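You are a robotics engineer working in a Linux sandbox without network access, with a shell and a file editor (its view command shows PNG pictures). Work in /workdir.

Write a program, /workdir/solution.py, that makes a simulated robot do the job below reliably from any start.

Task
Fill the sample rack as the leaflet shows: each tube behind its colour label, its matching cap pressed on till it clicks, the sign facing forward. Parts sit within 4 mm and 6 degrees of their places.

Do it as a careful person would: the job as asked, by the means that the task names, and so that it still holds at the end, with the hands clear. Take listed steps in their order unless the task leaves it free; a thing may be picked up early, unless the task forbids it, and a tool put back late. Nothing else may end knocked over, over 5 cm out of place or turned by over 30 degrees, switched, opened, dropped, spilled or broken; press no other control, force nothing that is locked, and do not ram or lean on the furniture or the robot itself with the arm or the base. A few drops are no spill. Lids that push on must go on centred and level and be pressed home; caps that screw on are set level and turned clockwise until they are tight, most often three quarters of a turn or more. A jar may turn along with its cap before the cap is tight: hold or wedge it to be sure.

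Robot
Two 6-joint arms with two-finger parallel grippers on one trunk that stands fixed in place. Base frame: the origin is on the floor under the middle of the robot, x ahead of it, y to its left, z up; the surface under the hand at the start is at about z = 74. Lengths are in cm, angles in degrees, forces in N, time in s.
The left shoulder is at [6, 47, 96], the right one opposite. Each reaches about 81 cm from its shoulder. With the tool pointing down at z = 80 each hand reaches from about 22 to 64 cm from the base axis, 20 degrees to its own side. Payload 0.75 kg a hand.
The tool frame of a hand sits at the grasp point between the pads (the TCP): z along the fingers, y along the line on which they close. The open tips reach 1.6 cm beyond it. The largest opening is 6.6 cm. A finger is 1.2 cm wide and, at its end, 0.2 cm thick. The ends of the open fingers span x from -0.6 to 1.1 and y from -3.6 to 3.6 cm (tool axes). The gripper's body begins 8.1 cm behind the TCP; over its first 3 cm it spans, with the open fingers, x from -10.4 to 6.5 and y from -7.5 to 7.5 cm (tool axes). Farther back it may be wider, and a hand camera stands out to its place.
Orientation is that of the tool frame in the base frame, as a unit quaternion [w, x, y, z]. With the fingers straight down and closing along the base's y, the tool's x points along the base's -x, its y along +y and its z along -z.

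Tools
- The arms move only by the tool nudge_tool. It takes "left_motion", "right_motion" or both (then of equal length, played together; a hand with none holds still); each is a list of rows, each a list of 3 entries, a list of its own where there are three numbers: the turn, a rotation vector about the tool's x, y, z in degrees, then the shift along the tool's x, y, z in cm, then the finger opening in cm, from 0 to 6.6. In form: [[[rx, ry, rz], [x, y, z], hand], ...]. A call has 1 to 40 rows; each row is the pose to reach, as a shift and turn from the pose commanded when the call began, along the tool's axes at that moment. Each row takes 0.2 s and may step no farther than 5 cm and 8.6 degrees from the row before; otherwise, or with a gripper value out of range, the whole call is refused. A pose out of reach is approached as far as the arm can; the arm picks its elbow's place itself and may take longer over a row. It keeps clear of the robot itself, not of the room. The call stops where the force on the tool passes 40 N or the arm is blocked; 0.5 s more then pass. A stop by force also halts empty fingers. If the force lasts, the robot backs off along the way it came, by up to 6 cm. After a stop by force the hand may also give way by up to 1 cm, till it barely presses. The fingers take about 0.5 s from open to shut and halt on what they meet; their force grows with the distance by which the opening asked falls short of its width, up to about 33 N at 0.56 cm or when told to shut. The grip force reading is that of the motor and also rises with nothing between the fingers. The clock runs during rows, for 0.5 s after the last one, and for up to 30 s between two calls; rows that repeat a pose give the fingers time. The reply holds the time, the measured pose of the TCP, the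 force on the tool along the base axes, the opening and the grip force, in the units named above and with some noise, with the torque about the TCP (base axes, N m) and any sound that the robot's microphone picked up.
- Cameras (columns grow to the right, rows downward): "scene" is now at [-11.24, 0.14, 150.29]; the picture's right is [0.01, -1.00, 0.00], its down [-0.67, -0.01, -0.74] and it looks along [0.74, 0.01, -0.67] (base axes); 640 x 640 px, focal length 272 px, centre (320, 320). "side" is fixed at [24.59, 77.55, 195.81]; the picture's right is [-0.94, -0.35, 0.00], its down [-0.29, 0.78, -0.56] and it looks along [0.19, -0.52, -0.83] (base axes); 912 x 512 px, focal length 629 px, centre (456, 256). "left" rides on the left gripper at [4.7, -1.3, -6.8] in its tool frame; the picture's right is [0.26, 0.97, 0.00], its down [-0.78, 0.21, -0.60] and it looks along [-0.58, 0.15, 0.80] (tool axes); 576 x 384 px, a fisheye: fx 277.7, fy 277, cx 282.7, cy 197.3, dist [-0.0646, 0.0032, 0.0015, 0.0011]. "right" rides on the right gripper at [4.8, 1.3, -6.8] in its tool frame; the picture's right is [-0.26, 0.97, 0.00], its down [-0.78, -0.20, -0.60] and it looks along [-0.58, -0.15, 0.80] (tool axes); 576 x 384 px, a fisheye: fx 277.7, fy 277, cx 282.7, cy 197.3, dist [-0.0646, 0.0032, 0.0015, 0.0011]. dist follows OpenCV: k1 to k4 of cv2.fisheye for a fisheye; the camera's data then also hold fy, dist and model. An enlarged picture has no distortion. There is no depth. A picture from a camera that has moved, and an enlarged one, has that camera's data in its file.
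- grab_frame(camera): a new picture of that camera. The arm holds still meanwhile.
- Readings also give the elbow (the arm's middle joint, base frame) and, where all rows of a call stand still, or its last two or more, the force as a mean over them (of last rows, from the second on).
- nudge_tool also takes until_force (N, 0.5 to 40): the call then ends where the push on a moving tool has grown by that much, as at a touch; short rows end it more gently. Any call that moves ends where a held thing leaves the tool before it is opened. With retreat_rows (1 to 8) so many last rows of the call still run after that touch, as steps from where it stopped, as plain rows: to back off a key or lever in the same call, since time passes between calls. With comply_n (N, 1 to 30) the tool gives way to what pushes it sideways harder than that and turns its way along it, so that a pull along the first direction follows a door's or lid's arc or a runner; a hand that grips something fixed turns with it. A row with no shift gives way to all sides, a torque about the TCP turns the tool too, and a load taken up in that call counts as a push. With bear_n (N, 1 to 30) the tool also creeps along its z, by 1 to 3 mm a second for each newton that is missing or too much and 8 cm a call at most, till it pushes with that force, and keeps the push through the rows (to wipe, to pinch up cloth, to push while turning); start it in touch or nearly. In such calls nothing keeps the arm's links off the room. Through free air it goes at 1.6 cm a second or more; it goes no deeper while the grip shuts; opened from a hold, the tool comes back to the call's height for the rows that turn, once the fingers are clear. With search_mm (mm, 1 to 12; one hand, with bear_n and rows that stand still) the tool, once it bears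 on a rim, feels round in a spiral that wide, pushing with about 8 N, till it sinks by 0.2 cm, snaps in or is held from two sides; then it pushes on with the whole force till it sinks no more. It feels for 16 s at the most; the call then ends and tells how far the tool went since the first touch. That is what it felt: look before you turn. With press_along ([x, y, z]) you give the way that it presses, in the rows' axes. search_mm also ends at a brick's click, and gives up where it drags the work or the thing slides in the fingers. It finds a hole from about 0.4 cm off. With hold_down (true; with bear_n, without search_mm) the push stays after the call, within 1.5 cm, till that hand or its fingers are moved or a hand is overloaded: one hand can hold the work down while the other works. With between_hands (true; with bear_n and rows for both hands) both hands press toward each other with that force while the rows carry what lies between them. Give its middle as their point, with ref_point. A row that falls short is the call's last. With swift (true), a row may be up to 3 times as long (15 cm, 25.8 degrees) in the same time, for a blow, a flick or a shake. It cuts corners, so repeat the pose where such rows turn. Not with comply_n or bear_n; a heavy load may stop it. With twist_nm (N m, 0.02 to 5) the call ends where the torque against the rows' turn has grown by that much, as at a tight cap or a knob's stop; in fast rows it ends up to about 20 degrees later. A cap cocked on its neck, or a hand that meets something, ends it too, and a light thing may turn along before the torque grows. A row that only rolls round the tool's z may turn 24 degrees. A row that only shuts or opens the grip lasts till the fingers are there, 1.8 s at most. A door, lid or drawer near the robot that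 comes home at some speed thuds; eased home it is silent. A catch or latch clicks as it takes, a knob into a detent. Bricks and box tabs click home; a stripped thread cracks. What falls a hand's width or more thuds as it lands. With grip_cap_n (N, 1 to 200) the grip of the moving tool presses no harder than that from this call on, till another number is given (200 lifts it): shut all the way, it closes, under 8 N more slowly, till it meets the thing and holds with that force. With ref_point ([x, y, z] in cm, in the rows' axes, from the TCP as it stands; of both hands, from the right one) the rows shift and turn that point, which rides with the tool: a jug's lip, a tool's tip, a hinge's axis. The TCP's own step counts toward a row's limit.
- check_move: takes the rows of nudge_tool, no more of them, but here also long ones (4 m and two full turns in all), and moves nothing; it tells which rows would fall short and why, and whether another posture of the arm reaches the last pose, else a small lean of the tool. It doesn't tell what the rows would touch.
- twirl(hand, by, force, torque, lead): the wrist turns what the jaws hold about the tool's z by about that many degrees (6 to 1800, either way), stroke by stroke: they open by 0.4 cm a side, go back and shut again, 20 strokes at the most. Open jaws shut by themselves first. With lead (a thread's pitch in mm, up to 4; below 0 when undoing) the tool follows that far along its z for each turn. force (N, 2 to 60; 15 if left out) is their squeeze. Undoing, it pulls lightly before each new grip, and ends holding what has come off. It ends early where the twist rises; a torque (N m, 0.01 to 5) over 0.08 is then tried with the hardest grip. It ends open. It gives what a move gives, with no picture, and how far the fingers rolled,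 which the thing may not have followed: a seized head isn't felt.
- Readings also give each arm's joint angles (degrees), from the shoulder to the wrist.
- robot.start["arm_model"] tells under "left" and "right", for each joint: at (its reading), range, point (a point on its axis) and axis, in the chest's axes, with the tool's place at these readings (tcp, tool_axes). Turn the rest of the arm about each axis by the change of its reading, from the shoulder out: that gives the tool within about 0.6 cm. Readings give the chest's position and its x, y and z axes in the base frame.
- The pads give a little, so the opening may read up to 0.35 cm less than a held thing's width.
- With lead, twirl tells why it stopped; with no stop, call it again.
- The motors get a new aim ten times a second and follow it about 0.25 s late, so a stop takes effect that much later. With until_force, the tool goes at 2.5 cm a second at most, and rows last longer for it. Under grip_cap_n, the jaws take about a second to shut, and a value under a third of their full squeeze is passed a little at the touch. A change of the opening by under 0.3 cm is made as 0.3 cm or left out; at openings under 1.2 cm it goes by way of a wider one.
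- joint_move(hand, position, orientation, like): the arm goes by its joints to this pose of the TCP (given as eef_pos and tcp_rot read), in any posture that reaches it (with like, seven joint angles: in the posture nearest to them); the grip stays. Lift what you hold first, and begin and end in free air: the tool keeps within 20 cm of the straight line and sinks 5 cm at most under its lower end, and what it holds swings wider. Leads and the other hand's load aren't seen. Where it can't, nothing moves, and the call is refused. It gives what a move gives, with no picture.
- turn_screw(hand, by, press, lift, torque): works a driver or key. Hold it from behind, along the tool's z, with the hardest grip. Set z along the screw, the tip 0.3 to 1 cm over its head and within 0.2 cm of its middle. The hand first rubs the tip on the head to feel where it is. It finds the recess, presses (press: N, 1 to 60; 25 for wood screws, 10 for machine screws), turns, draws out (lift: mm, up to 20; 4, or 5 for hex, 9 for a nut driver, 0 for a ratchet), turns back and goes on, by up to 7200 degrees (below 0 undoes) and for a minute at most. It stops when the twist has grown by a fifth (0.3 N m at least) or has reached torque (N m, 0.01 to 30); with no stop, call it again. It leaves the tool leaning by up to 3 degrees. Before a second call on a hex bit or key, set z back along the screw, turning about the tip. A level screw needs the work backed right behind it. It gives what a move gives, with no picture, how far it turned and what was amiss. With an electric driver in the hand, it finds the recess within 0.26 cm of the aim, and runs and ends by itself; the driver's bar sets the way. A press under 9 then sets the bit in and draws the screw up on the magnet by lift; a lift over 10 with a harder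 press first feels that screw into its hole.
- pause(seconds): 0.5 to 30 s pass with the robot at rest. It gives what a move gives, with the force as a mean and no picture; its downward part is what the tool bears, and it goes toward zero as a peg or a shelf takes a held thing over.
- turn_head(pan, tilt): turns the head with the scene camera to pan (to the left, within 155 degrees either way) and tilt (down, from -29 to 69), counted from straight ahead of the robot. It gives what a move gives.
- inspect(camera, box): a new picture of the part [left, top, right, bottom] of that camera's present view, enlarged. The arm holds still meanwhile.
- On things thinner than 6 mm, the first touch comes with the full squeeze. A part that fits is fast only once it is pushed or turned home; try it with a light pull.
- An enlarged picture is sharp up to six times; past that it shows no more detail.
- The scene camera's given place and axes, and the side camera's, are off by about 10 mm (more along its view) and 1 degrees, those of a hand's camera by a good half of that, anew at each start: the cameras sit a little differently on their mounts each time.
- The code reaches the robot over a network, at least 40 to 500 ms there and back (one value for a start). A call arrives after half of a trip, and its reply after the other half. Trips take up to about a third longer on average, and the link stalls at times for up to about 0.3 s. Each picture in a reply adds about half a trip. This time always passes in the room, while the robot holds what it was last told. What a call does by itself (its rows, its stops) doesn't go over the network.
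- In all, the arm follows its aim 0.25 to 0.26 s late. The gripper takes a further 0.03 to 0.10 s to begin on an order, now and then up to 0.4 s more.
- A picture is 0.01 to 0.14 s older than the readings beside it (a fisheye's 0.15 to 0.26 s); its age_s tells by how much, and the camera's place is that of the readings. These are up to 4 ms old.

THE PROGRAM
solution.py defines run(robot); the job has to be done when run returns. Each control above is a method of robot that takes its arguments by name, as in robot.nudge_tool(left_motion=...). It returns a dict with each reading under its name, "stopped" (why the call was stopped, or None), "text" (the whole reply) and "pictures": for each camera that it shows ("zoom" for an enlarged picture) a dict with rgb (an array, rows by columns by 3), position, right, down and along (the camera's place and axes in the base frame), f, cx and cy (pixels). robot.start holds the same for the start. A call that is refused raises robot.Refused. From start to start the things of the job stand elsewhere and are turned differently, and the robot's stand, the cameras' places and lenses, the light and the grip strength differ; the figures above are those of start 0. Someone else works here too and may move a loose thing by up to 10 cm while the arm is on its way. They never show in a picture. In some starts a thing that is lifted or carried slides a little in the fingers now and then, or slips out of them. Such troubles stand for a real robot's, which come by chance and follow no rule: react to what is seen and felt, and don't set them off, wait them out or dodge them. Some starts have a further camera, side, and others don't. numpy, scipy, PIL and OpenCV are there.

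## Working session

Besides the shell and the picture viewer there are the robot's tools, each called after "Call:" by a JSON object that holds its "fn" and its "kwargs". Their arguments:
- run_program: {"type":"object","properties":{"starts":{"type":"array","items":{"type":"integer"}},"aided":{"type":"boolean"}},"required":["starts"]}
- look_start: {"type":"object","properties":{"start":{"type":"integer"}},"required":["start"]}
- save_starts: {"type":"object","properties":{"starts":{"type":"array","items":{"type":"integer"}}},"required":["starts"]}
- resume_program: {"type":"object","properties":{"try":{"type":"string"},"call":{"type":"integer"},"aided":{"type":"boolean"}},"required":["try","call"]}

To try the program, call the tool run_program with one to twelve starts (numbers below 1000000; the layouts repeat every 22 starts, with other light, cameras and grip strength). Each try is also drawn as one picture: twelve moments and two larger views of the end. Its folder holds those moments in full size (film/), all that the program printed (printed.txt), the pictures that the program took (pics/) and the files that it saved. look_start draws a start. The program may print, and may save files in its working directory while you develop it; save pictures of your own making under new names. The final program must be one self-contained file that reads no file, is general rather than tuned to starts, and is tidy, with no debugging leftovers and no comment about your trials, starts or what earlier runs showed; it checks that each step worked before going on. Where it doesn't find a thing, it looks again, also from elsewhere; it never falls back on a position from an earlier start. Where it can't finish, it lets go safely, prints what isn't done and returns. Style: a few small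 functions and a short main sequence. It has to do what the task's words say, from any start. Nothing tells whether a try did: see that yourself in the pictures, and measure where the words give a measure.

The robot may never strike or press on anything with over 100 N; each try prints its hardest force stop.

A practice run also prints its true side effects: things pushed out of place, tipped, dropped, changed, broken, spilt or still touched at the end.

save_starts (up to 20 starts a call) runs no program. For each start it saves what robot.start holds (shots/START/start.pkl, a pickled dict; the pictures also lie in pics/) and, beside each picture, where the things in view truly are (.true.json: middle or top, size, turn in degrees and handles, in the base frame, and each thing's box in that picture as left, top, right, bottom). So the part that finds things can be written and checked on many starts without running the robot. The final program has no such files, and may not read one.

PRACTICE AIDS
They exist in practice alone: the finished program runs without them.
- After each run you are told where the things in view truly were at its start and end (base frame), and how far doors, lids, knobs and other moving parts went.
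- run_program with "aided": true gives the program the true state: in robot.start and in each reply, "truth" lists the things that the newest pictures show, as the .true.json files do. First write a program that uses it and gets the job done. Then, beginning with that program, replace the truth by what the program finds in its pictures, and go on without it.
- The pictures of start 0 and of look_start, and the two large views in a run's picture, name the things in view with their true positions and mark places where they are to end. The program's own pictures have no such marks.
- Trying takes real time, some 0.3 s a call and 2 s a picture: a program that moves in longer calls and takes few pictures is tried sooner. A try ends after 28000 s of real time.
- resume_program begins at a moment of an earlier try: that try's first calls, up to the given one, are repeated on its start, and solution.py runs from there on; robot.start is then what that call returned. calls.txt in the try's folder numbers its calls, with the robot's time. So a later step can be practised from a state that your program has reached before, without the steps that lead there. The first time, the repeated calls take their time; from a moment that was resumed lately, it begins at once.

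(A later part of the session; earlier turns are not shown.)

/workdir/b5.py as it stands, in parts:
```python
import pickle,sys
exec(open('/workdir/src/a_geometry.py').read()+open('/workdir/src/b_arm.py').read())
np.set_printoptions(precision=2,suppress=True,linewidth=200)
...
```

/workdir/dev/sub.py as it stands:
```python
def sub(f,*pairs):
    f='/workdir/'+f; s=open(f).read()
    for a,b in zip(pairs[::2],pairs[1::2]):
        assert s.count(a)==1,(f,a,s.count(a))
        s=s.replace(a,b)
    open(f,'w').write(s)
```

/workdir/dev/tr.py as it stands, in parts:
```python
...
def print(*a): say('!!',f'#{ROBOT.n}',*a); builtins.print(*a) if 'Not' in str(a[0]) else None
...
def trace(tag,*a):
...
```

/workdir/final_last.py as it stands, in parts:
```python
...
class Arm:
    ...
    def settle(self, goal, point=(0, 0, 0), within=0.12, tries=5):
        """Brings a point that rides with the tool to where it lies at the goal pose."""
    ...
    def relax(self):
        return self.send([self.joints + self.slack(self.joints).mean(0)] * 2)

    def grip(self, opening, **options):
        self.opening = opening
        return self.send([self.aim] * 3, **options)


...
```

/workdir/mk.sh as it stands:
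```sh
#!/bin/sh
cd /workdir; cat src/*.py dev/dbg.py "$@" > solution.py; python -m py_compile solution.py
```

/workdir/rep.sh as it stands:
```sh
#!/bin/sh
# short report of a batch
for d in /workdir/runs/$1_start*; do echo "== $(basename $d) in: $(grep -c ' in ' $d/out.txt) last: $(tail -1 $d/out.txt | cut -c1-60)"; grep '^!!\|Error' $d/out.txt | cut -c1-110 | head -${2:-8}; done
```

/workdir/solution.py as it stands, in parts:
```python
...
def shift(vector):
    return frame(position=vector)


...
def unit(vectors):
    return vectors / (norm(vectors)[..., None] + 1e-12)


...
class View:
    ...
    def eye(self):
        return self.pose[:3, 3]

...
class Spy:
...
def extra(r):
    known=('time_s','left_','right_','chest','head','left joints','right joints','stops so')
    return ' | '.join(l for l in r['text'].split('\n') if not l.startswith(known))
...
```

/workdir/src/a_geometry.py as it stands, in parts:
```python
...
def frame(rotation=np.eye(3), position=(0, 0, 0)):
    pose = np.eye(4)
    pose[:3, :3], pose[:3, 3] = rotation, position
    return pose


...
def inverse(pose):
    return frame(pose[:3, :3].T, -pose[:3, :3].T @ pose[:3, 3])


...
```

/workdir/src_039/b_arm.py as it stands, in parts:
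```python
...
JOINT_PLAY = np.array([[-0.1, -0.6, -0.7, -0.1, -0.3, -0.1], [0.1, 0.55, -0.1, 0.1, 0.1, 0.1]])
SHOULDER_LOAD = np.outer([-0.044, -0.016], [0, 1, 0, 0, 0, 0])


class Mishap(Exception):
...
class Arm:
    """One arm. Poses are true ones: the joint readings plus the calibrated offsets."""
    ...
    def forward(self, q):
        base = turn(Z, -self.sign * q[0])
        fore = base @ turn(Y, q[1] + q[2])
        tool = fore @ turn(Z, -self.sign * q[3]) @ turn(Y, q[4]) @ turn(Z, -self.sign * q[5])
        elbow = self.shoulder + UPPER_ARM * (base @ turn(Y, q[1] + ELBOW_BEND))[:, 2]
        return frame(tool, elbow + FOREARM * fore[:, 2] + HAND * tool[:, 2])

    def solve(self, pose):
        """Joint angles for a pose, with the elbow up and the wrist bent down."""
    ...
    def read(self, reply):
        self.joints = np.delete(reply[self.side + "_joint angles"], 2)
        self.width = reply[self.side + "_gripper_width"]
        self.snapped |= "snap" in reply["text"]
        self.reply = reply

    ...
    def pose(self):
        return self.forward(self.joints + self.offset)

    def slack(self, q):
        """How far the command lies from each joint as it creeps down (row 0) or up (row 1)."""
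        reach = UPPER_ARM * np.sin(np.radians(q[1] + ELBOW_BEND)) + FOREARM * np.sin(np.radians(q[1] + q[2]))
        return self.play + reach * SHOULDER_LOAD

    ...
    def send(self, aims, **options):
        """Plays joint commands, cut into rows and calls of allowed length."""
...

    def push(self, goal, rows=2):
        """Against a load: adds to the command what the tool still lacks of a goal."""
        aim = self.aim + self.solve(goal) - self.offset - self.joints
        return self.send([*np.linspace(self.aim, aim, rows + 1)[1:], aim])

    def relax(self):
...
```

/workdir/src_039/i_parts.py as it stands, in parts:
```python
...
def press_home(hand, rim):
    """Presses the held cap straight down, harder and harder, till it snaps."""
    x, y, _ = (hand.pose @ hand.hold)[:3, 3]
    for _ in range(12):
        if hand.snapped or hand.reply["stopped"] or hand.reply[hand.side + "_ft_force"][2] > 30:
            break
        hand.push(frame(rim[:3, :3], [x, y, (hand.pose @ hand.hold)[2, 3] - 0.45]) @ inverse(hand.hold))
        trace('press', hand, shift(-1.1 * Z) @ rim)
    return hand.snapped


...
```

```bash
cd /workdir && python - <<'EOF'
exec(open('dev/sub.py').read())
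sub('src/b_arm.py',
'''SHOULDER_LOAD = np.outer([-0.044, -0.016], [0, 1, 0, 0, 0, 0])
''','''SHOULDER_LOAD = np.outer([-0.044, -0.016], [0, 1, 0, 0, 0, 0])
JOINT_STIFFNESS = np.radians([200, 200, 200, 120, 120, 120])  # N m per degree
''',
'''    def push(self, goal, rows=2):
        """Against a load: adds to the command what the tool still lacks of a goal."""
        aim = self.aim + self.solve(goal) - self.offset - self.joints
        return self.send([*np.linspace(self.aim, aim, rows + 1)[1:], aim])
''','''    def push(self, goal, force=0):
        """Against a load: adds to the command what the tool lacks of a goal, and a force straight down."""
        drops = [(self.forward(self.joints) - self.forward(self.joints + step))[2, 3] for step in np.eye(6)]
        torques = force * np.degrees(drops) / 100
        aim = self.aim + self.solve(goal) - self.offset - self.joints + torques / JOINT_STIFFNESS
        return self.send([(self.aim + aim) / 2, aim, aim])
''')
EOF
cat > /tmp/k.py <<'EOF'
def run(robot):
    robot=Spy(robot); a=Arm(robot,'right'); a.opening=0; a.aim=a.joints+a.slack(a.joints).mean(0); G=a.pose
    G=shift(-INW*unit((G[:3,3]-a.shoulder)*[1,1,0]))@G
    for i in range(12):
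        r=a.push(shift((a.pose[2,3]-G[2,3]-DZ)*Z)@G,DF); t=robot.truth
        print(i,a.pose[:3,3]-G[:3,3],r['right_ft_force'],t.get('green tube cap',{}).get('centre'),t.get('green tube cap',{}).get('tilt'),t.get('green button tube',{}).get('tilt'),extra(r)[:30])
        if a.snapped or r['stopped'] or r['right_ft_force'][2]>30: break
EOF
echo "INW,DZ,DF=0,0.45,0" > /tmp/p.py; ./mk.sh /tmp/k.py /tmp/p.py; sed -i '/^\s*trace(/d' solution.py
```

```text
(no output)
```

Call:
{"fn": "resume_program", "kwargs": {"try": "039_start70", "call": 526, "aided": true}}

```text
start 70: the program ran to its end; ended at 1013 s after 8 calls; force stops 0; side effects: bt green cap is still touched; picture: runs/046_start70/film.png
truly, at the start (base frame, cm): sample rack middle [62.2, 14.3, 79.9], turned 2.0 degrees; black button tube middle [60.5, 42.1, 78.8], turned -57.0 degrees; red button tube middle [63.4, -14.9, 78.8], turned -90.0 degrees; blue button tube middle [43.3, 23.7, 78.8], turned -71.0 degrees; yellow button tube middle [59.3, -28.9, 78.8], turned 52.0 degrees; green button tube middle [59.8, 36.7, 78.8], turned -110.0 degrees; pink button tube middle [58.5, -17.9, 78.8], turned -97.0 degrees; orange button tube middle [41.2, 17.0, 78.8], turned -67.0 degrees; purple button tube middle [42.4, -4.9, 78.8], turned -125.0 degrees; header sign middle [73.4, 34.5, 79.2], turned -122.0 degrees; black tube cap middle [58.0, -12.5, 75.0], turned 75.0 degrees; red tube cap middle [39.2, 30.1, 75.0], turned -3.0 degrees; blue tube cap middle [34.8, -20.2, 75.0], turned 54.0 degrees; yellow tube cap middle [48.9, 26.1, 75.0], turned -120.0 degrees; green tube cap middle [32.1, -0.9, 75.0], turned 60.0 degrees; pink tube cap middle [50.7, 34.7, 75.0], turned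 -88.0 degrees
truly, at the end (base frame, cm): sample rack middle [37.4, -1.2, 79.9], turned -94.0 degrees; black button tube middle [60.5, 42.1, 78.8], turned -57.0 degrees; red button tube middle [63.4, -14.9, 78.8], turned -90.0 degrees; blue button tube middle [54.9, 51.4, 78.8], turned -32.0 degrees; yellow button tube middle [59.3, -28.9, 78.8], turned 52.0 degrees; green button tube middle [40.0, 7.0, 83.0], turned -176.0 degrees; pink button tube middle [39.5, 0.4, 83.0], turned -106.0 degrees; orange button tube middle [38.9, -6.2, 83.0], turned -77.0 degrees; purple button tube middle [38.4, -12.7, 83.0], turned -145.0 degrees; header sign middle [73.4, 34.5, 79.2], turned -122.0 degrees; black tube cap middle [55.9, -51.5, 75.0], turned 55.0 degrees; red tube cap middle [39.2, 30.1, 75.0], turned -3.0 degrees; blue tube cap middle [30.1, -27.8, 75.0], turned 65.0 degrees; yellow tube cap middle [48.9, 26.1, 75.0], turned -120.0 degrees; green tube cap middle [40.2, 7.3, 87.6], turned -172.0 degrees; pink tube cap middle [50.7, 34.7, 75.0], turned -88.0 degrees
0 [ 0.11  0.05 -0.09] [10.3, 16.9, 5.3] [40.2, 7.2, 87.7] 7 3 
1 [ 0.11  0.05 -0.03] [7.9, 14.7, 5.7] [40.2, 7.2, 87.7] 7 3 
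2 [ 0.06 -0.08 -0.13] [-2.5, -3.9, 3.9] [40.2, 7.1, 87.7] 7 3 
3 [ 0.03 -0.16 -0.07] [-2.4, -4.2, 3.4] [40.2, 7.0, 87.8] 7 2 
4 [0.16 0.03 0.02] [-3.5, -7.1, 6.5] [40.3, 7.2, 87.8] 7 3 
5 [ 0.1   0.14 -0.01] [-8.3, -14.9, 5.5] [40.2, 7.3, 87.7] 7 4 
6 [ 0.06  0.11 -0.19] [5.7, 9.2, 14.1] [40.2, 7.3, 87.7] 6 4 
7 [ 0.09  0.13 -0.18] [-0.2, -1.0, 12.8] [40.2, 7.3, 87.6] 6 4 heard: snap
```

```bash
cd /workdir && echo "INW,DZ,DF=0.1,0,5" > /tmp/p.py; ./mk.sh /tmp/k.py /tmp/p.py; sed -i '/^\s*trace(/d' solution.py
```

```text
(no output)
```

Call:
{"fn": "resume_program", "kwargs": {"try": "039_start70", "call": 526, "aided": true}}

```text
start 70: the program ran to its end; ended at 1004 s after 3 calls; force stops 0; side effects: bt green cap is still touched; picture: runs/047_start70/film.png
truly, at the start (base frame, cm): sample rack middle [62.2, 14.3, 79.9], turned 2.0 degrees; black button tube middle [60.5, 42.1, 78.8], turned -57.0 degrees; red button tube middle [63.4, -14.9, 78.8], turned -90.0 degrees; blue button tube middle [43.3, 23.7, 78.8], turned -71.0 degrees; yellow button tube middle [59.3, -28.9, 78.8], turned 52.0 degrees; green button tube middle [59.8, 36.7, 78.8], turned -110.0 degrees; pink button tube middle [58.5, -17.9, 78.8], turned -97.0 degrees; orange button tube middle [41.2, 17.0, 78.8], turned -67.0 degrees; purple button tube middle [42.4, -4.9, 78.8], turned -125.0 degrees; header sign middle [73.4, 34.5, 79.2], turned -122.0 degrees; black tube cap middle [58.0, -12.5, 75.0], turned 75.0 degrees; red tube cap middle [39.2, 30.1, 75.0], turned -3.0 degrees; blue tube cap middle [34.8, -20.2, 75.0], turned 54.0 degrees; yellow tube cap middle [48.9, 26.1, 75.0], turned -120.0 degrees; green tube cap middle [32.1, -0.9, 75.0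], turned 60.0 degrees; pink tube cap middle [50.7, 34.7, 75.0], turned -88.0 degrees
truly, at the end (base frame, cm): sample rack middle [37.4, -1.2, 79.9], turned -94.0 degrees; black button tube middle [60.5, 42.1, 78.8], turned -57.0 degrees; red button tube middle [63.4, -14.9, 78.8], turned -90.0 degrees; blue button tube middle [54.9, 51.4, 78.8], turned -32.0 degrees; yellow button tube middle [59.3, -28.9, 78.8], turned 52.0 degrees; green button tube middle [39.9, 6.8, 82.9], turned -174.0 degrees; pink button tube middle [39.5, 0.4, 83.0], turned -106.0 degrees; orange button tube middle [38.9, -6.2, 83.0], turned -77.0 degrees; purple button tube middle [38.4, -12.7, 83.0], turned -145.0 degrees; header sign middle [73.4, 34.5, 79.2], turned -122.0 degrees; black tube cap middle [55.9, -51.5, 75.0], turned 55.0 degrees; red tube cap middle [39.2, 30.1, 75.0], turned -3.0 degrees; blue tube cap middle [30.1, -27.8, 75.0], turned 65.0 degrees; yellow tube cap middle [48.9, 26.1, 75.0], turned -120.0 degrees; green tube cap middle [39.9, 6.8, 87.6], turned -172.0 degrees; pink tube cap middle [50.7, 34.7, 75.0], turned -88.0 degrees
0 [ 0.1  -0.09 -0.08] [8.0, 16.1, 9.1] [40.1, 7.0, 87.7] 7 2 
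1 [ 0.06 -0.27 -0.18] [8.5, 15.0, 13.4] [40.1, 6.9, 87.7] 6 1 
2 [-0.12 -0.25 -0.3 ] [3.0, 5.3, 17.1] [39.9, 6.8, 87.6] 3 0 heard: snap
```

```bash
cd /workdir && python - <<'EOF'
exec(open('dev/sub.py').read())
sub('src/i_parts.py',
'''    """Presses the held cap straight down, harder and harder, till it snaps."""
    x, y, _ = (hand.pose @ hand.hold)[:3, 3]
    for _ in range(12):
        if hand.snapped or hand.reply["stopped"] or hand.reply[hand.side + "_ft_force"][2] > 30:
            break
        hand.push(frame(rim[:3, :3], [x, y, (hand.pose @ hand.hold)[2, 3] - 0.45]) @ inverse(hand.hold))
        trace('press', hand, shift(-1.1 * Z) @ rim)
    return hand.snapped
''','''    """Presses the held cap straight down, harder and harder, till it snaps; one that sticks is let settle."""
    x, y = (rim + hand.pose @ hand.hold)[:2, 3] / 2
    for _ in range(2):
        for _ in range(9):
            if hand.snapped or hand.reply["stopped"] or hand.reply[hand.side + "_ft_force"][2] > 30:
                break
            hand.push(frame(rim[:3, :3], [x, y, (hand.pose @ hand.hold)[2, 3]]) @ inverse(hand.hold), force=5)
            trace('press', hand, shift(-1.1 * Z) @ rim)
        if hand.snapped:
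            break
        hand.relax()
        hand.grip(3.7)
        hand.grip(0)
    return hand.snapped
''')
EOF
grep -n 'pin' runs/038_start64/out.txt | sed -n 1,24p | cut -c1-170; ./mk.sh dev/tr.py
```

```text
23:#118 pin r tilt 16 [-0.13 0.23 0.07] [-9.3, -12.8, 3.5] [56.1, 3.0, 79.9] 5.0 0 
24:#119 pin r tilt 16 [0.68 -0.12 0.05] [9.0, 6.3, 7.0] [56.1, 3.0, 79.9] 5.0 0 
25:#120 pin r tilt 16 [1.38 -0.72 0.14] [23.2, 12.3, 0.7] [55.9, 3.0, 79.9] 4.0 0 
26:#121 pin r tilt 16 [0.60 -0.66 0.24] [17.5, 2.5, 0.5] [54.7, 2.9, 79.9] 2.0 0 
27:#122 pin r tilt 16 [0.28 -0.23 0.35] [19.2, 2.1, 5.9] [53.8, 3.2, 79.9] -1.0 0 
28:#123 pin r tilt 16 [0.34 -0.11 0.50] [17.1, -1.2, 7.7] [52.4, 3.4, 79.9] -5.0 0 
29:#124 pin r tilt 16 [-0.15 -0.10 0.65] [14.9, -2.4, -0.6] [50.5, 3.5, 79.9] -9.0 0 
30:#125 pin r tilt 16 [-0.14 0.07 1.00] [7.4, -16.6, 7.7] [49.1, 3.7, 79.9] -13.0 0 
31:#126 pin r tilt 16 [0.58 -0.19 1.15] [10.2, -14.9, 8.9] [48.2, 3.9, 79.9] -15.0 0 
32:#127 pin r tilt 16 [2.03 -0.98 1.18] [14.1, -22.7, 14.8] [47.9, 3.9, 79.9] -16.0 0 
58:#217 pin r tilt 24 [0.06 -0.07 0.26] [-16.3, -14.9, 3.9] [47.8, 4.1, 79.9] -17.0 0 
59:#218 pin r tilt 24 [0.50 0.33 0.06] [17.1, 14.5, -0.2] [47.7, 4.0, 79.9] -17.0 0 
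60:#219 pin r tilt 24 [0.02 0.04 0.12] [21.0, 18.6, 1.9] [47.2, 3.3, 79.9] -20.0 0 
61:#220 pin r tilt 24 [0.04 0.05 0.23] [20.2, 17.8, 1.4] [46.8, 2.8, 79.9] -23.0 0 
62:#221 pin r tilt 24 [0.03 0.04 0.25] [19.1, 17.8, 1.3] [46.5, 2.4, 79.9] -25.0 0 
63:#222 pin r tilt 24 [-0.07 0.25 0.35] [18.3, 16.9, 0.8] [45.7, 1.5, 79.9] -29.0 0 
64:#223 pin r tilt 24 [-0.16 0.22 0.45] [16.2, 18.1, 0.5] [44.9, 0.4, 79.9] -34.0 0 
65:#224 pin r tilt 24 [-0.14 0.26 0.47] [14.4, 18.8, 1.7] [44.2, -0.7, 79.9] -38.0 0 
66:#225 pin r tilt 24 [-0.01 0.11 0.57] [13.4, 18.8, -0.1] [43.6, -1.9, 79.9] -42.0 0 
67:#226 pin r tilt 24 [-0.06 -0.04 0.71] [13.7, 19.5, 1.3] [42.8, -3.3, 79.9] -46.0 0 
68:#227 pin r tilt 24 [0.17 -0.12 0.89] [13.3, 19.4, 2.1] [42.2, -4.5, 79.9] -50.0 0 
69:#228 pin r tilt 24 [0.27 0.01 0.96] [14.2, 18.8, 2.4] [41.5, -5.7, 79.9] -53.0 0 
70:#229 pin r tilt 24 [0.18 0.21 1.04] [15.5, 20.0, 3.6] [40.7, -6.8, 79.9] -57.0 0 
71:#230 pin r tilt 24 [0.12 0.17 1.08] [13.0, 14.7, 6.0] [40.7, -6.8, 79.9] -57.0 0 
```

Call:
{"fn": "run_program", "kwargs": {"starts": [70,77,78,79,80,81], "aided": true}}

```text
start 70: the program ran to its end; ended at 1949 s after 1002 calls; force stops 0; side effects: none; picture: runs/048_start70/film.png
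truly, at the start (base frame, cm): sample rack middle [62.2, 14.3, 79.9], turned 2.0 degrees; black button tube middle [60.5, 42.1, 78.8], turned -57.0 degrees; red button tube middle [63.4, -14.9, 78.8], turned -90.0 degrees; blue button tube middle [43.3, 23.7, 78.8], turned -71.0 degrees; yellow button tube middle [59.3, -28.9, 78.8], turned 52.0 degrees; green button tube middle [59.8, 36.7, 78.8], turned -110.0 degrees; pink button tube middle [58.5, -17.9, 78.8], turned -97.0 degrees; orange button tube middle [41.2, 17.0, 78.8], turned -67.0 degrees; purple button tube middle [42.4, -4.9, 78.8], turned -125.0 degrees; header sign middle [73.4, 34.5, 79.2], turned -122.0 degrees; black tube cap middle [58.0, -12.5, 75.0], turned 75.0 degrees; red tube cap middle [39.2, 30.1, 75.0], turned -3.0 degrees; blue tube cap middle [34.8, -20.2, 75.0], turned 54.0 degrees; yellow tube cap middle [48.9, 26.1, 75.0], turned -120.0 degrees; green tube cap middle [32.1, -0.9, 75.0], turned 60.0 degrees; pink tube cap middle [50.7, 34.7, 75.0], turned -88.0 degrees
truly, at the end (base frame, cm): sample rack middle [37.1, -1.9, 79.9], turned -92.0 degrees; black button tube middle [33.1, 9.6, 79.8], turned -60.0 degrees; red button tube middle [32.8, 3.1, 79.8], turned -103.0 degrees; blue button tube middle [32.5, -3.4, 79.8], turned -35.0 degrees; yellow button tube middle [32.4, -9.9, 79.8], turned 58.0 degrees; green button tube middle [39.3, 6.1, 83.0], turned -165.0 degrees; pink button tube middle [39.0, -0.4, 83.0], turned -79.0 degrees; orange button tube middle [38.8, -6.8, 83.0], turned -180.0 degrees; purple button tube middle [38.7, -13.4, 83.0], turned -146.0 degrees; header sign middle [43.4, -2.2, 88.7], turned -92.0 degrees; black tube cap middle [33.1, 9.6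, 84.4], turned -95.0 degrees; red tube cap middle [32.8, 3.1, 84.4], turned 16.0 degrees; blue tube cap middle [32.5, -3.4, 84.4], turned 64.0 degrees; yellow tube cap middle [32.4, -9.9, 84.4], turned 168.0 degrees; green tube cap middle [39.3, 6.1, 87.6], turned -172.0 degrees; pink tube cap middle [39.0, -0.4, 87.6], turned -88.0 degrees

start 77: the program ran to its end; ended at 1373 s after 809 calls; force stops 0; side effects: none; picture: runs/048_start77/film.png
truly, at the start (base frame, cm): sample rack middle [56.2, -1.5, 79.9], turned -92.0 degrees; black button tube middle [63.2, 43.3, 78.8], turned -76.0 degrees; red button tube middle [57.3, -20.4, 78.8], turned -95.0 degrees; blue button tube middle [52.6, 26.6, 78.8], turned -88.0 degrees; yellow button tube middle [58.3, -33.3, 78.8], turned -83.0 degrees; green button tube middle [52.1, 37.8, 78.8], turned -121.0 degrees; pink button tube middle [54.6, -37.8, 78.8], turned -3.0 degrees; orange button tube middle [55.8, 21.9, 78.8], turned -104.0 degrees; purple button tube middle [51.7, -27.4, 78.8], turned -110.0 degrees; header sign middle [62.0, 29.5, 79.2], turned -89.0 degrees; black tube cap middle [33.2, -18.6, 75.0], turned 107.0 degrees; red tube cap middle [40.1, 32.4, 75.0], turned -48.0 degrees; blue tube cap middle [35.3, -39.5, 75.0], turned -145.0 degrees; yellow tube cap middle [41.5, 17.8, 75.0], turned -104.0 degrees; green tube cap middle [39.6, -16.2, 75.0], turned 67.0 degrees; pink tube cap middle [34.8, 23.6, 75.0], turned 131.0 degrees
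truly, at the end (base frame, cm): sample rack middle [35.2, -1.4, 79.9], turned -87.0 degrees; black button tube middle [30.0, 9.7, 79.8], turned -7.0 degrees; red button tube middle [30.5, 3.1, 79.8], turned -98.0 degrees; blue button tube middle [30.8, -3.3, 79.8], turned -75.0 degrees; yellow button tube middle [31.2, -9.8, 79.8], turned -62.0 degrees; green button tube middle [36.7, 6.8, 83.0], turned -100.0 degrees; pink button tube middle [36.9, 0.3, 83.0], turned 10.0 degrees; orange button tube middle [37.4, -6.2, 83.0], turned -86.0 degrees; purple button tube middle [37.7, -12.7, 83.0], turned -97.0 degrees; header sign middle [41.6, -0.9, 88.7], turned -87.0 degrees; black tube cap middle [30.0, 9.7, 84.4], turned 177.0 degrees; red tube cap middle [30.5, 3.1, 84.4], turned -28.0 degrees; blue tube cap middle [30.8, -3.3, 84.4], turned -145.0 degrees; yellow tube cap middle [31.2, -9.8, 84.4], turned -174.0 degrees; green tube cap middle [36.7, 6.8, 87.6], turned 117.0 degrees; pink tube cap middle [36.9, 0.3, 87.6], turned 70.0 degrees

start 78: the program ran to its end; ended at 1536 s after 890 calls; force stops 0; side effects: none; picture: runs/048_start78/film.png
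truly, at the start (base frame, cm): sample rack middle [58.6, -10.9, 79.9], turned -90.0 degrees; black button tube middle [40.2, 22.6, 78.8], turned -100.0 degrees; red button tube middle [43.1, -24.6, 78.8], turned -67.0 degrees; blue button tube middle [62.1, 12.1, 78.8], turned -111.0 degrees; yellow button tube middle [61.0, -41.5, 78.8], turned -122.0 degrees; green button tube middle [59.8, 20.3, 78.8], turned -96.0 degrees; pink button tube middle [54.1, -52.6, 78.8], turned -63.0 degrees; orange button tube middle [53.4, 9.8, 78.8], turned -111.0 degrees; purple button tube middle [64.3, -32.0, 78.8], turned -56.0 degrees; header sign middle [72.8, 17.9, 79.2], turned -129.0 degrees; black tube cap middle [32.8, -25.1, 75.0], turned 143.0 degrees; red tube cap middle [51.6, 26.6, 75.0], turned -4.0 degrees; blue tube cap middle [33.9, -38.3, 75.0], turned 146.0 degrees; yellow tube cap middle [47.2, 4.5, 75.0], turned -56.0 degrees; green tube cap middle [40.6, -30.2, 75.0], turned 57.0 degrees; pink tube cap middle [38.9, 8.5, 75.0], turned -179.0 degrees
truly, at the end (base frame, cm): sample rack middle [35.5, -1.5, 79.9], turned -89.0 degrees; black button tube middle [30.9, 9.8, 79.8], turned -70.0 degrees; red button tube middle [30.9, 3.2, 79.8], turned -53.0 degrees; blue button tube middle [31.0, -3.1, 79.8], turned -78.0 degrees; yellow button tube middle [31.0, -9.8, 79.8], turned -102.0 degrees; green button tube middle [37.3, 6.6, 83.0], turned -70.0 degrees; pink button tube middle [37.3, 0.1, 83.0], turned -33.0 degrees; orange button tube middle [37.4, -6.4, 83.0], turned -114.0 degrees; purple button tube middle [37.6, -12.9, 83.0], turned -32.0 degrees; header sign middle [51.9, 29.5, 74.2], turned -90.0 degrees; black tube cap middle [30.9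, 9.8, 84.4], turned 83.0 degrees; red tube cap middle [30.9, 3.2, 84.4], turned -14.0 degrees; blue tube cap middle [31.0, -3.1, 84.4], turned -124.0 degrees; yellow tube cap middle [31.0, -9.8, 84.4], turned -72.0 degrees; green tube cap middle [37.3, 6.6, 87.6], turned 16.0 degrees; pink tube cap middle [37.3, 0.1, 87.6], turned 109.0 degrees
Not done: sign

start 79: the program ran to its end; ended at 1233 s after 790 calls; force stops 1, the hardest at 40 N; side effects: none; picture: runs/048_start79/film.png
truly, at the start (base frame, cm): sample rack middle [50.9, -0.6, 79.9], turned 155.0 degrees; black button tube middle [61.9, 42.3, 78.8], turned -117.0 degrees; red button tube middle [58.4, -23.6, 78.8], turned -122.0 degrees; blue button tube middle [61.2, 17.0, 78.8], turned 106.0 degrees; yellow button tube middle [58.5, -31.4, 78.8], turned 101.0 degrees; green button tube middle [57.9, 31.1, 78.8], turned -90.0 degrees; pink button tube middle [50.9, -34.8, 78.8], turned -73.0 degrees; orange button tube middle [51.5, 21.2, 78.8], turned -117.0 degrees; purple button tube middle [52.7, -18.0, 78.8], turned -107.0 degrees; header sign middle [66.7, 30.9, 79.2], turned -88.0 degrees; black tube cap middle [39.6, -27.7, 75.0], turned 120.0 degrees; red tube cap middle [35.1, 32.9, 75.0], turned -34.0 degrees; blue tube cap middle [41.6, -39.6, 75.0], turned -151.0 degrees; yellow tube cap middle [38.0, 18.9, 75.0], turned -30.0 degrees; green tube cap middle [51.4, -24.0, 75.0], turned 93.0 degrees; pink tube cap middle [47.2, 33.0, 75.0], turned -24.0 degrees
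truly, at the end (base frame, cm): sample rack middle [34.8, -1.0, 79.9], turned -88.0 degrees; black button tube middle [29.9, 10.2, 79.8], turned -121.0 degrees; red button tube middle [30.1, 3.6, 79.8], turned -152.0 degrees; blue button tube middle [30.4, -2.8, 79.8], turned 137.0 degrees; yellow button tube middle [30.5, -9.2, 79.8], turned 110.0 degrees; green button tube middle [36.4, 7.3, 83.0], turned -77.0 degrees; pink button tube middle [36.6, 0.6, 83.0], turned -76.0 degrees; orange button tube middle [36.8, -5.7, 83.0], turned -122.0 degrees; purple button tube middle [37.2, -12.4, 83.0], turned -121.0 degrees; header sign middle [41.1, -0.8, 88.7], turned -88.0 degrees; black tube cap middle [29.9, 10.2, 84.4], turned 70.0 degrees; red tube cap middle [30.1, 3.6, 84.4], turned -4.0 degrees; blue tube cap middle [30.4, -2.8, 84.4], turned 168.0 degrees; yellow tube cap middle [30.5, -9.2, 84.4], turned -41.0 degrees; green tube cap middle [36.4, 7.3, 87.6], turned 133.0 degrees; pink tube cap middle [36.6, 0.6, 87.6], turned -13.0 degrees

start 80: the program ran to its end; ended at 1140 s after 782 calls; force stops 0; side effects: none; picture: runs/048_start80/film.png
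truly, at the start (base frame, cm): sample rack middle [56.5, -0.7, 79.9], turned -100.0 degrees; black button tube middle [58.0, 44.9, 78.8], turned -177.0 degrees; red button tube middle [63.5, -24.3, 78.8], turned -66.0 degrees; blue button tube middle [53.7, 27.9, 78.8], turned -55.0 degrees; yellow button tube middle [58.2, -31.6, 78.8], turned -67.0 degrees; green button tube middle [52.5, 34.2, 78.8], turned -79.0 degrees; pink button tube middle [58.1, -40.6, 78.8], turned -115.0 degrees; orange button tube middle [42.8, 12.5, 78.8], turned -70.0 degrees; purple button tube middle [41.1, -13.3, 78.8], turned -119.0 degrees; header sign middle [63.6, 32.8, 79.2], turned -65.0 degrees; black tube cap middle [55.4, -25.2, 75.0], turned 118.0 degrees; red tube cap middle [36.2, 28.8, 75.0], turned 15.0 degrees; blue tube cap middle [34.8, -40.1, 75.0], turned -155.0 degrees; yellow tube cap middle [42.2, 20.6, 75.0], turned -88.0 degrees; green tube cap middle [47.8, -20.9, 75.0], turned 66.0 degrees; pink tube cap middle [46.7, 30.3, 75.0], turned -63.0 degrees
truly, at the end (base frame, cm): sample rack middle [35.8, -2.2, 79.9], turned -91.0 degrees; black button tube middle [31.5, 9.3, 79.8], turned -170.0 degrees; red button tube middle [31.4, 2.7, 79.8], turned -57.0 degrees; blue button tube middle [31.2, -3.7, 79.8], turned -48.0 degrees; yellow button tube middle [31.0, -10.2, 79.8], turned -58.0 degrees; green button tube middle [37.8, 6.0, 83.0], turned -58.0 degrees; pink button tube middle [37.7, -0.6, 83.0], turned -95.0 degrees; orange button tube middle [37.6, -7.1, 83.0], turned -147.0 degrees; purple button tube middle [37.5, -13.6, 83.0], turned -109.0 degrees; header sign middle [42.1, -2.2, 88.7], turned -91.0 degrees; black tube cap middle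 [31.5, 9.3, 84.4], turned 117.0 degrees; red tube cap middle [31.4, 2.7, 84.4], turned 36.0 degrees; blue tube cap middle [31.2, -3.7, 84.4], turned 132.0 degrees; yellow tube cap middle [31.1, -10.2, 84.4], turned -71.0 degrees; green tube cap middle [37.8, 6.0, 87.6], turned -83.0 degrees; pink tube cap middle [37.7, -0.6, 87.6], turned -72.0 degrees

start 81: the program ran to its end; ended at 1213 s after 828 calls; force stops 0; side effects: none; picture: runs/048_start81/film.png
truly, at the start (base frame, cm): sample rack middle [58.9, 8.9, 79.9], turned -93.0 degrees; black button tube middle [39.2, 44.2, 78.8], turned -23.0 degrees; red button tube middle [56.9, -9.7, 78.8], turned -82.0 degrees; blue button tube middle [57.8, 38.0, 78.8], turned -92.0 degrees; yellow button tube middle [63.1, -23.8, 78.8], turned -114.0 degrees; green button tube middle [51.6, 40.1, 78.8], turned -116.0 degrees; pink button tube middle [57.5, -22.8, 78.8], turned 14.0 degrees; orange button tube middle [59.5, 28.8, 78.8], turned -53.0 degrees; purple button tube middle [51.4, -11.7, 78.8], turned -54.0 degrees; header sign middle [70.5, 40.6, 79.2], turned -82.0 degrees; black tube cap middle [36.7, -16.5, 75.0], turned 118.0 degrees; red tube cap middle [52.0, 46.1, 75.0], turned 17.0 degrees; blue tube cap middle [42.7, -33.9, 75.0], turned 159.0 degrees; yellow tube cap middle [42.9, 29.2, 75.0], turned -87.0 degrees; green tube cap middle [32.2, 1.8, 75.0], turned 97.0 degrees; pink tube cap middle [41.7, 37.1, 75.0], turned -132.0 degrees
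truly, at the end (base frame, cm): sample rack middle [36.3, -0.8, 79.9], turned -93.0 degrees; black button tube middle [32.5, 10.9, 79.8], turned -60.0 degrees; red button tube middle [32.0, 4.3, 79.8], turned -125.0 degrees; blue button tube middle [31.8, -2.2, 79.8], turned -89.0 degrees; yellow button tube middle [31.3, -8.7, 79.8], turned -110.0 degrees; green button tube middle [38.8, 7.1, 83.0], turned -107.0 degrees; pink button tube middle [38.3, 0.8, 83.0], turned 16.0 degrees; orange button tube middle [37.9, -5.8, 83.0], turned -66.0 degrees; purple button tube middle [37.6, -12.3, 83.0], turned -126.0 degrees; header sign middle [42.6, -1.0, 88.7], turned -93.0 degrees; black tube cap middle [32.5, 10.9, 84.4], turned 108.0 degrees; red tube cap middle [32.0, 4.3, 84.4], turned -23.0 degrees; blue tube cap middle [31.8, -2.2, 84.4], turned -151.0 degrees; yellow tube cap middle [31.3, -8.7, 84.4], turned -176.0 degrees; green tube cap middle [38.8, 7.1, 87.6], turned 17.0 degrees; pink tube cap middle [38.3, 0.8, 87.6], turned 100.0 degrees
```

```bash
cd /workdir && ./rep.sh 048; python -W ignore caps2.py 048 | grep cap; python caps.py 048; sed -n '/place_sign/,$p' runs/048_start78/out.txt | cut -c1-190 | head -40; grep -n 'stopped\|force' runs/048_start79/out.txt | cut -c1-200
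```

```text
== 048_start70 in: 18 last: !! #1002 The rack is filled.
!! #1002 The rack is filled.
== 048_start77 in: 17 last: !! #809 The rack is filled.
!! #59 the hands have seen too little of the rack
!! #809 The rack is filled.
== 048_start78 in: 17 last: !! #890 Not done: sign
!! #711 the left arm stopped in row 6 (left hand): the held thing left the tool; the commanded pose is now the
!! #752 could not find the sign
!! #791 could not find the sign
!! #829 could not find the sign
!! #838 the sign is not where it was
!! #854 the sign is not where it was
!! #870 the sign is not where it was
!! #883 the sign is not where it was
== 048_start79 in: 17 last: !! #790 The rack is filled.
!! #61 the rack is not where it was
!! #790 The rack is filled.
== 048_start80 in: 17 last: !! #782 The rack is filled.
!! #782 The rack is filled.
== 048_start81 in: 18 last: !! #828 The rack is filled.
!! #828 The rack is filled.
cap black r 6 mean [ 4.33 -0.06 -0.04 -0.09  0.11  0.18  0.05  3.67  1.33] sd [2.05 0.06 0.18 0.06 0.09 0.06 0.08 0.75 0.75]
cap blue r 6 mean [ 4.17 -0.04 -0.02 -0.09  0.12  0.17  0.02  3.33  1.17] sd [2.27 0.07 0.03 0.07 0.04 0.13 0.05 0.75 0.37]
cap green r 6 mean [ 4.5  -0.03  0.02 -0.12  0.09  0.2   0.07  3.33  1.83] sd [1.71 0.04 0.1  0.06 0.08 0.09 0.07 0.94 1.07]
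cap orange l 6 mean [5.17 0.01  nan  nan  nan 0.23 0.09 2.    nan] sd [1.67 0.04  nan  nan  nan 0.05 0.12 0.    nan]
cap pink l 6 mean [ 2.67 -0.04 -0.06  0.15  0.05  0.22  0.1   1.83  1.5 ] sd [0.75 0.03 0.06 0.06 0.07 0.11 0.1  0.37 0.5 ]
cap purple r 6 mean [ 2.83 -0.03   nan   nan   nan  0.21  0.05  1.67   nan] sd [1.21 0.05  nan  nan  nan 0.06 0.06 0.47  nan]
cap red l 6 mean [ 4.5  -0.    0.03  0.04  0.01  0.09  0.13  2.5   1.  ] sd [2.22 0.05 0.06 0.03 0.09 0.12 0.11 0.5  0.  ]
cap yellow l 6 mean [ 5.67 -0.01 -0.02  0.09  0.06  0.23  0.08  2.33  1.17] sd [1.11 0.07 0.1  0.07 0.16 0.05 0.13 0.47 0.69]
48
calls [2. 2. 2. 4. 6. 7. 7.]
hoverx [-0.18 -0.13 -0.07 -0.02  0.01  0.06  0.07]
truex [-0.46 -0.22 -0.15 -0.12 -0.03  0.09  0.26]
inz [-0.07 -0.06 -0.02  0.05  0.14  0.24  0.32]
presses [1.   1.35 2.   2.   3.25 4.   4.  ]
maxtilt [-1.   -1.   -0.25  1.    1.    2.    4.  ]
048_start77 660 r black cap 22 4 -0.08 -0.46 0.05 4 1 True 20
#684 == place_sign play [0.13 -0.08 -0.08 0.25] [0.36 -0.17 -0.10 0.22]
#687 tipping left 0 -10 30 44
#690 sign [72.28 19.62 79.32] yaw -127.8 lean 0.2 sup 1.00 [72.8, 17.9, 79.2] -129.0 0
#691 tip [-0.20 0.16 -0.60] [20.8, -7.2, -4.9] w 6.58 [72.8, 17.9, 79.2] -129.0 0  
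#692 tip [-0.14 0.12 -0.18] [-21.2, 9.9, 3.4] w 6.58 [72.8, 17.9, 79.2] -129.0 0  
#693 tip [-0.19 0.02 -0.20] [14.9, -6.0, -5.4] w 4.8 [72.0, 18.6, 79.4] -129.0 13  
#694 tip [-0.10 0.11 -0.28] [-2.9, 1.3, -6.4] w 3.19 [71.2, 19.3, 79.6] -129.0 23  
#695 tip [0.03 0.08 0.06] [-14.3, 6.7, 1.8] w 1.8 [70.4, 19.9, 79.6] -129.0 34  
#696 tip [-0.10 0.22 -0.07] [-21.6, 8.9, 2.4] w 0.4 [70.1, 20.2, 79.6] -129.0 30  
#697 tip [-0.27 0.04 -0.53] [22.7, -9.7, -5.0] w 0.4 [68.9, 20.9, 81.2] -129.0 29  
#702 sign [41.96 33.87 84.30] yaw -89.9 lean 0.3 sup 0.88 [42.7, 33.0, 84.4] -91.0 0
#704 stood [0.04 0.09 -0.10] [0.9, -1.3, 7.5] w 0.4 [42.7, 33.2, 78.8] -91.0 0  
#708 regrip [-0.01 0.04 -0.03] [2.6, -0.2, 5.3] w 0.4 [42.7, 33.2, 78.7] -91.0 0  
!! #711 the left arm stopped in row 6 (left hand): the held thing left the tool; the commanded pose is now the measured one
#716 == place_sign play [0.18 -0.08 -0.09 0.27] [0.36 -0.17 -0.10 0.22]
!! #752 could not find the sign
#755 == place_sign play [0.31 0.18 -0.17 0.22] [0.38 -0.29 -0.06 0.13]
!! #791 could not find the sign
#794 == place_sign play [0.25 -0.37 0.09 0.23] [0.40 -0.19 -0.01 0.30]
!! #829 could not find the sign
#832 == place_sign play [0.32 -0.07 -0.05 0.14] [0.41 -0.01 -0.12 0.32]
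#835 tipping left 0 20 0 20
#838 sign [49.27 27.15 78.91] yaw -87.2 lean 0.1 sup 0.23 [51.9, 29.5, 74.2] -90.0 90
!! #838 the sign is not where it was
#844 == place_sign play [0.32 -0.10 -0.17 0.20] [0.41 -0.01 -0.12 0.32]
#851 tipping left 0 20 0 20
#854 sign [49.46 26.94 78.98] yaw -88.3 lean 0.1 sup 0.38 [51.9, 29.5, 74.2] -90.0 90
!! #854 the sign is not where it was
#860 == place_sign play [0.18 -0.06 -0.09 0.18] [0.41 -0.01 -0.12 0.32]
#867 tipping left 0 20 0 20
#870 sign [49.45 26.61 79.05] yaw -88.4 lean 0.1 sup 0.38 [51.9, 29.5, 74.2] -90.0 90
!! #870 the sign is not where it was
#876 == place_sign play [0.28 -0.13 -0.08 0.16] [0.41 -0.01 -0.12 0.32]
#880 tipping left 0 20 0 20
#883 sign [49.05 27.74 79.19] yaw -86.4 lean 0.0 sup 0.16 [51.9, 29.5, 74.2] -90.0 90
!! #883 the sign is not where it was
#883 == let_go play [0.33 -0.17 0.02 0.01] [0.41 -0.01 -0.12 0.32]
!! #890 Not done: sign
```

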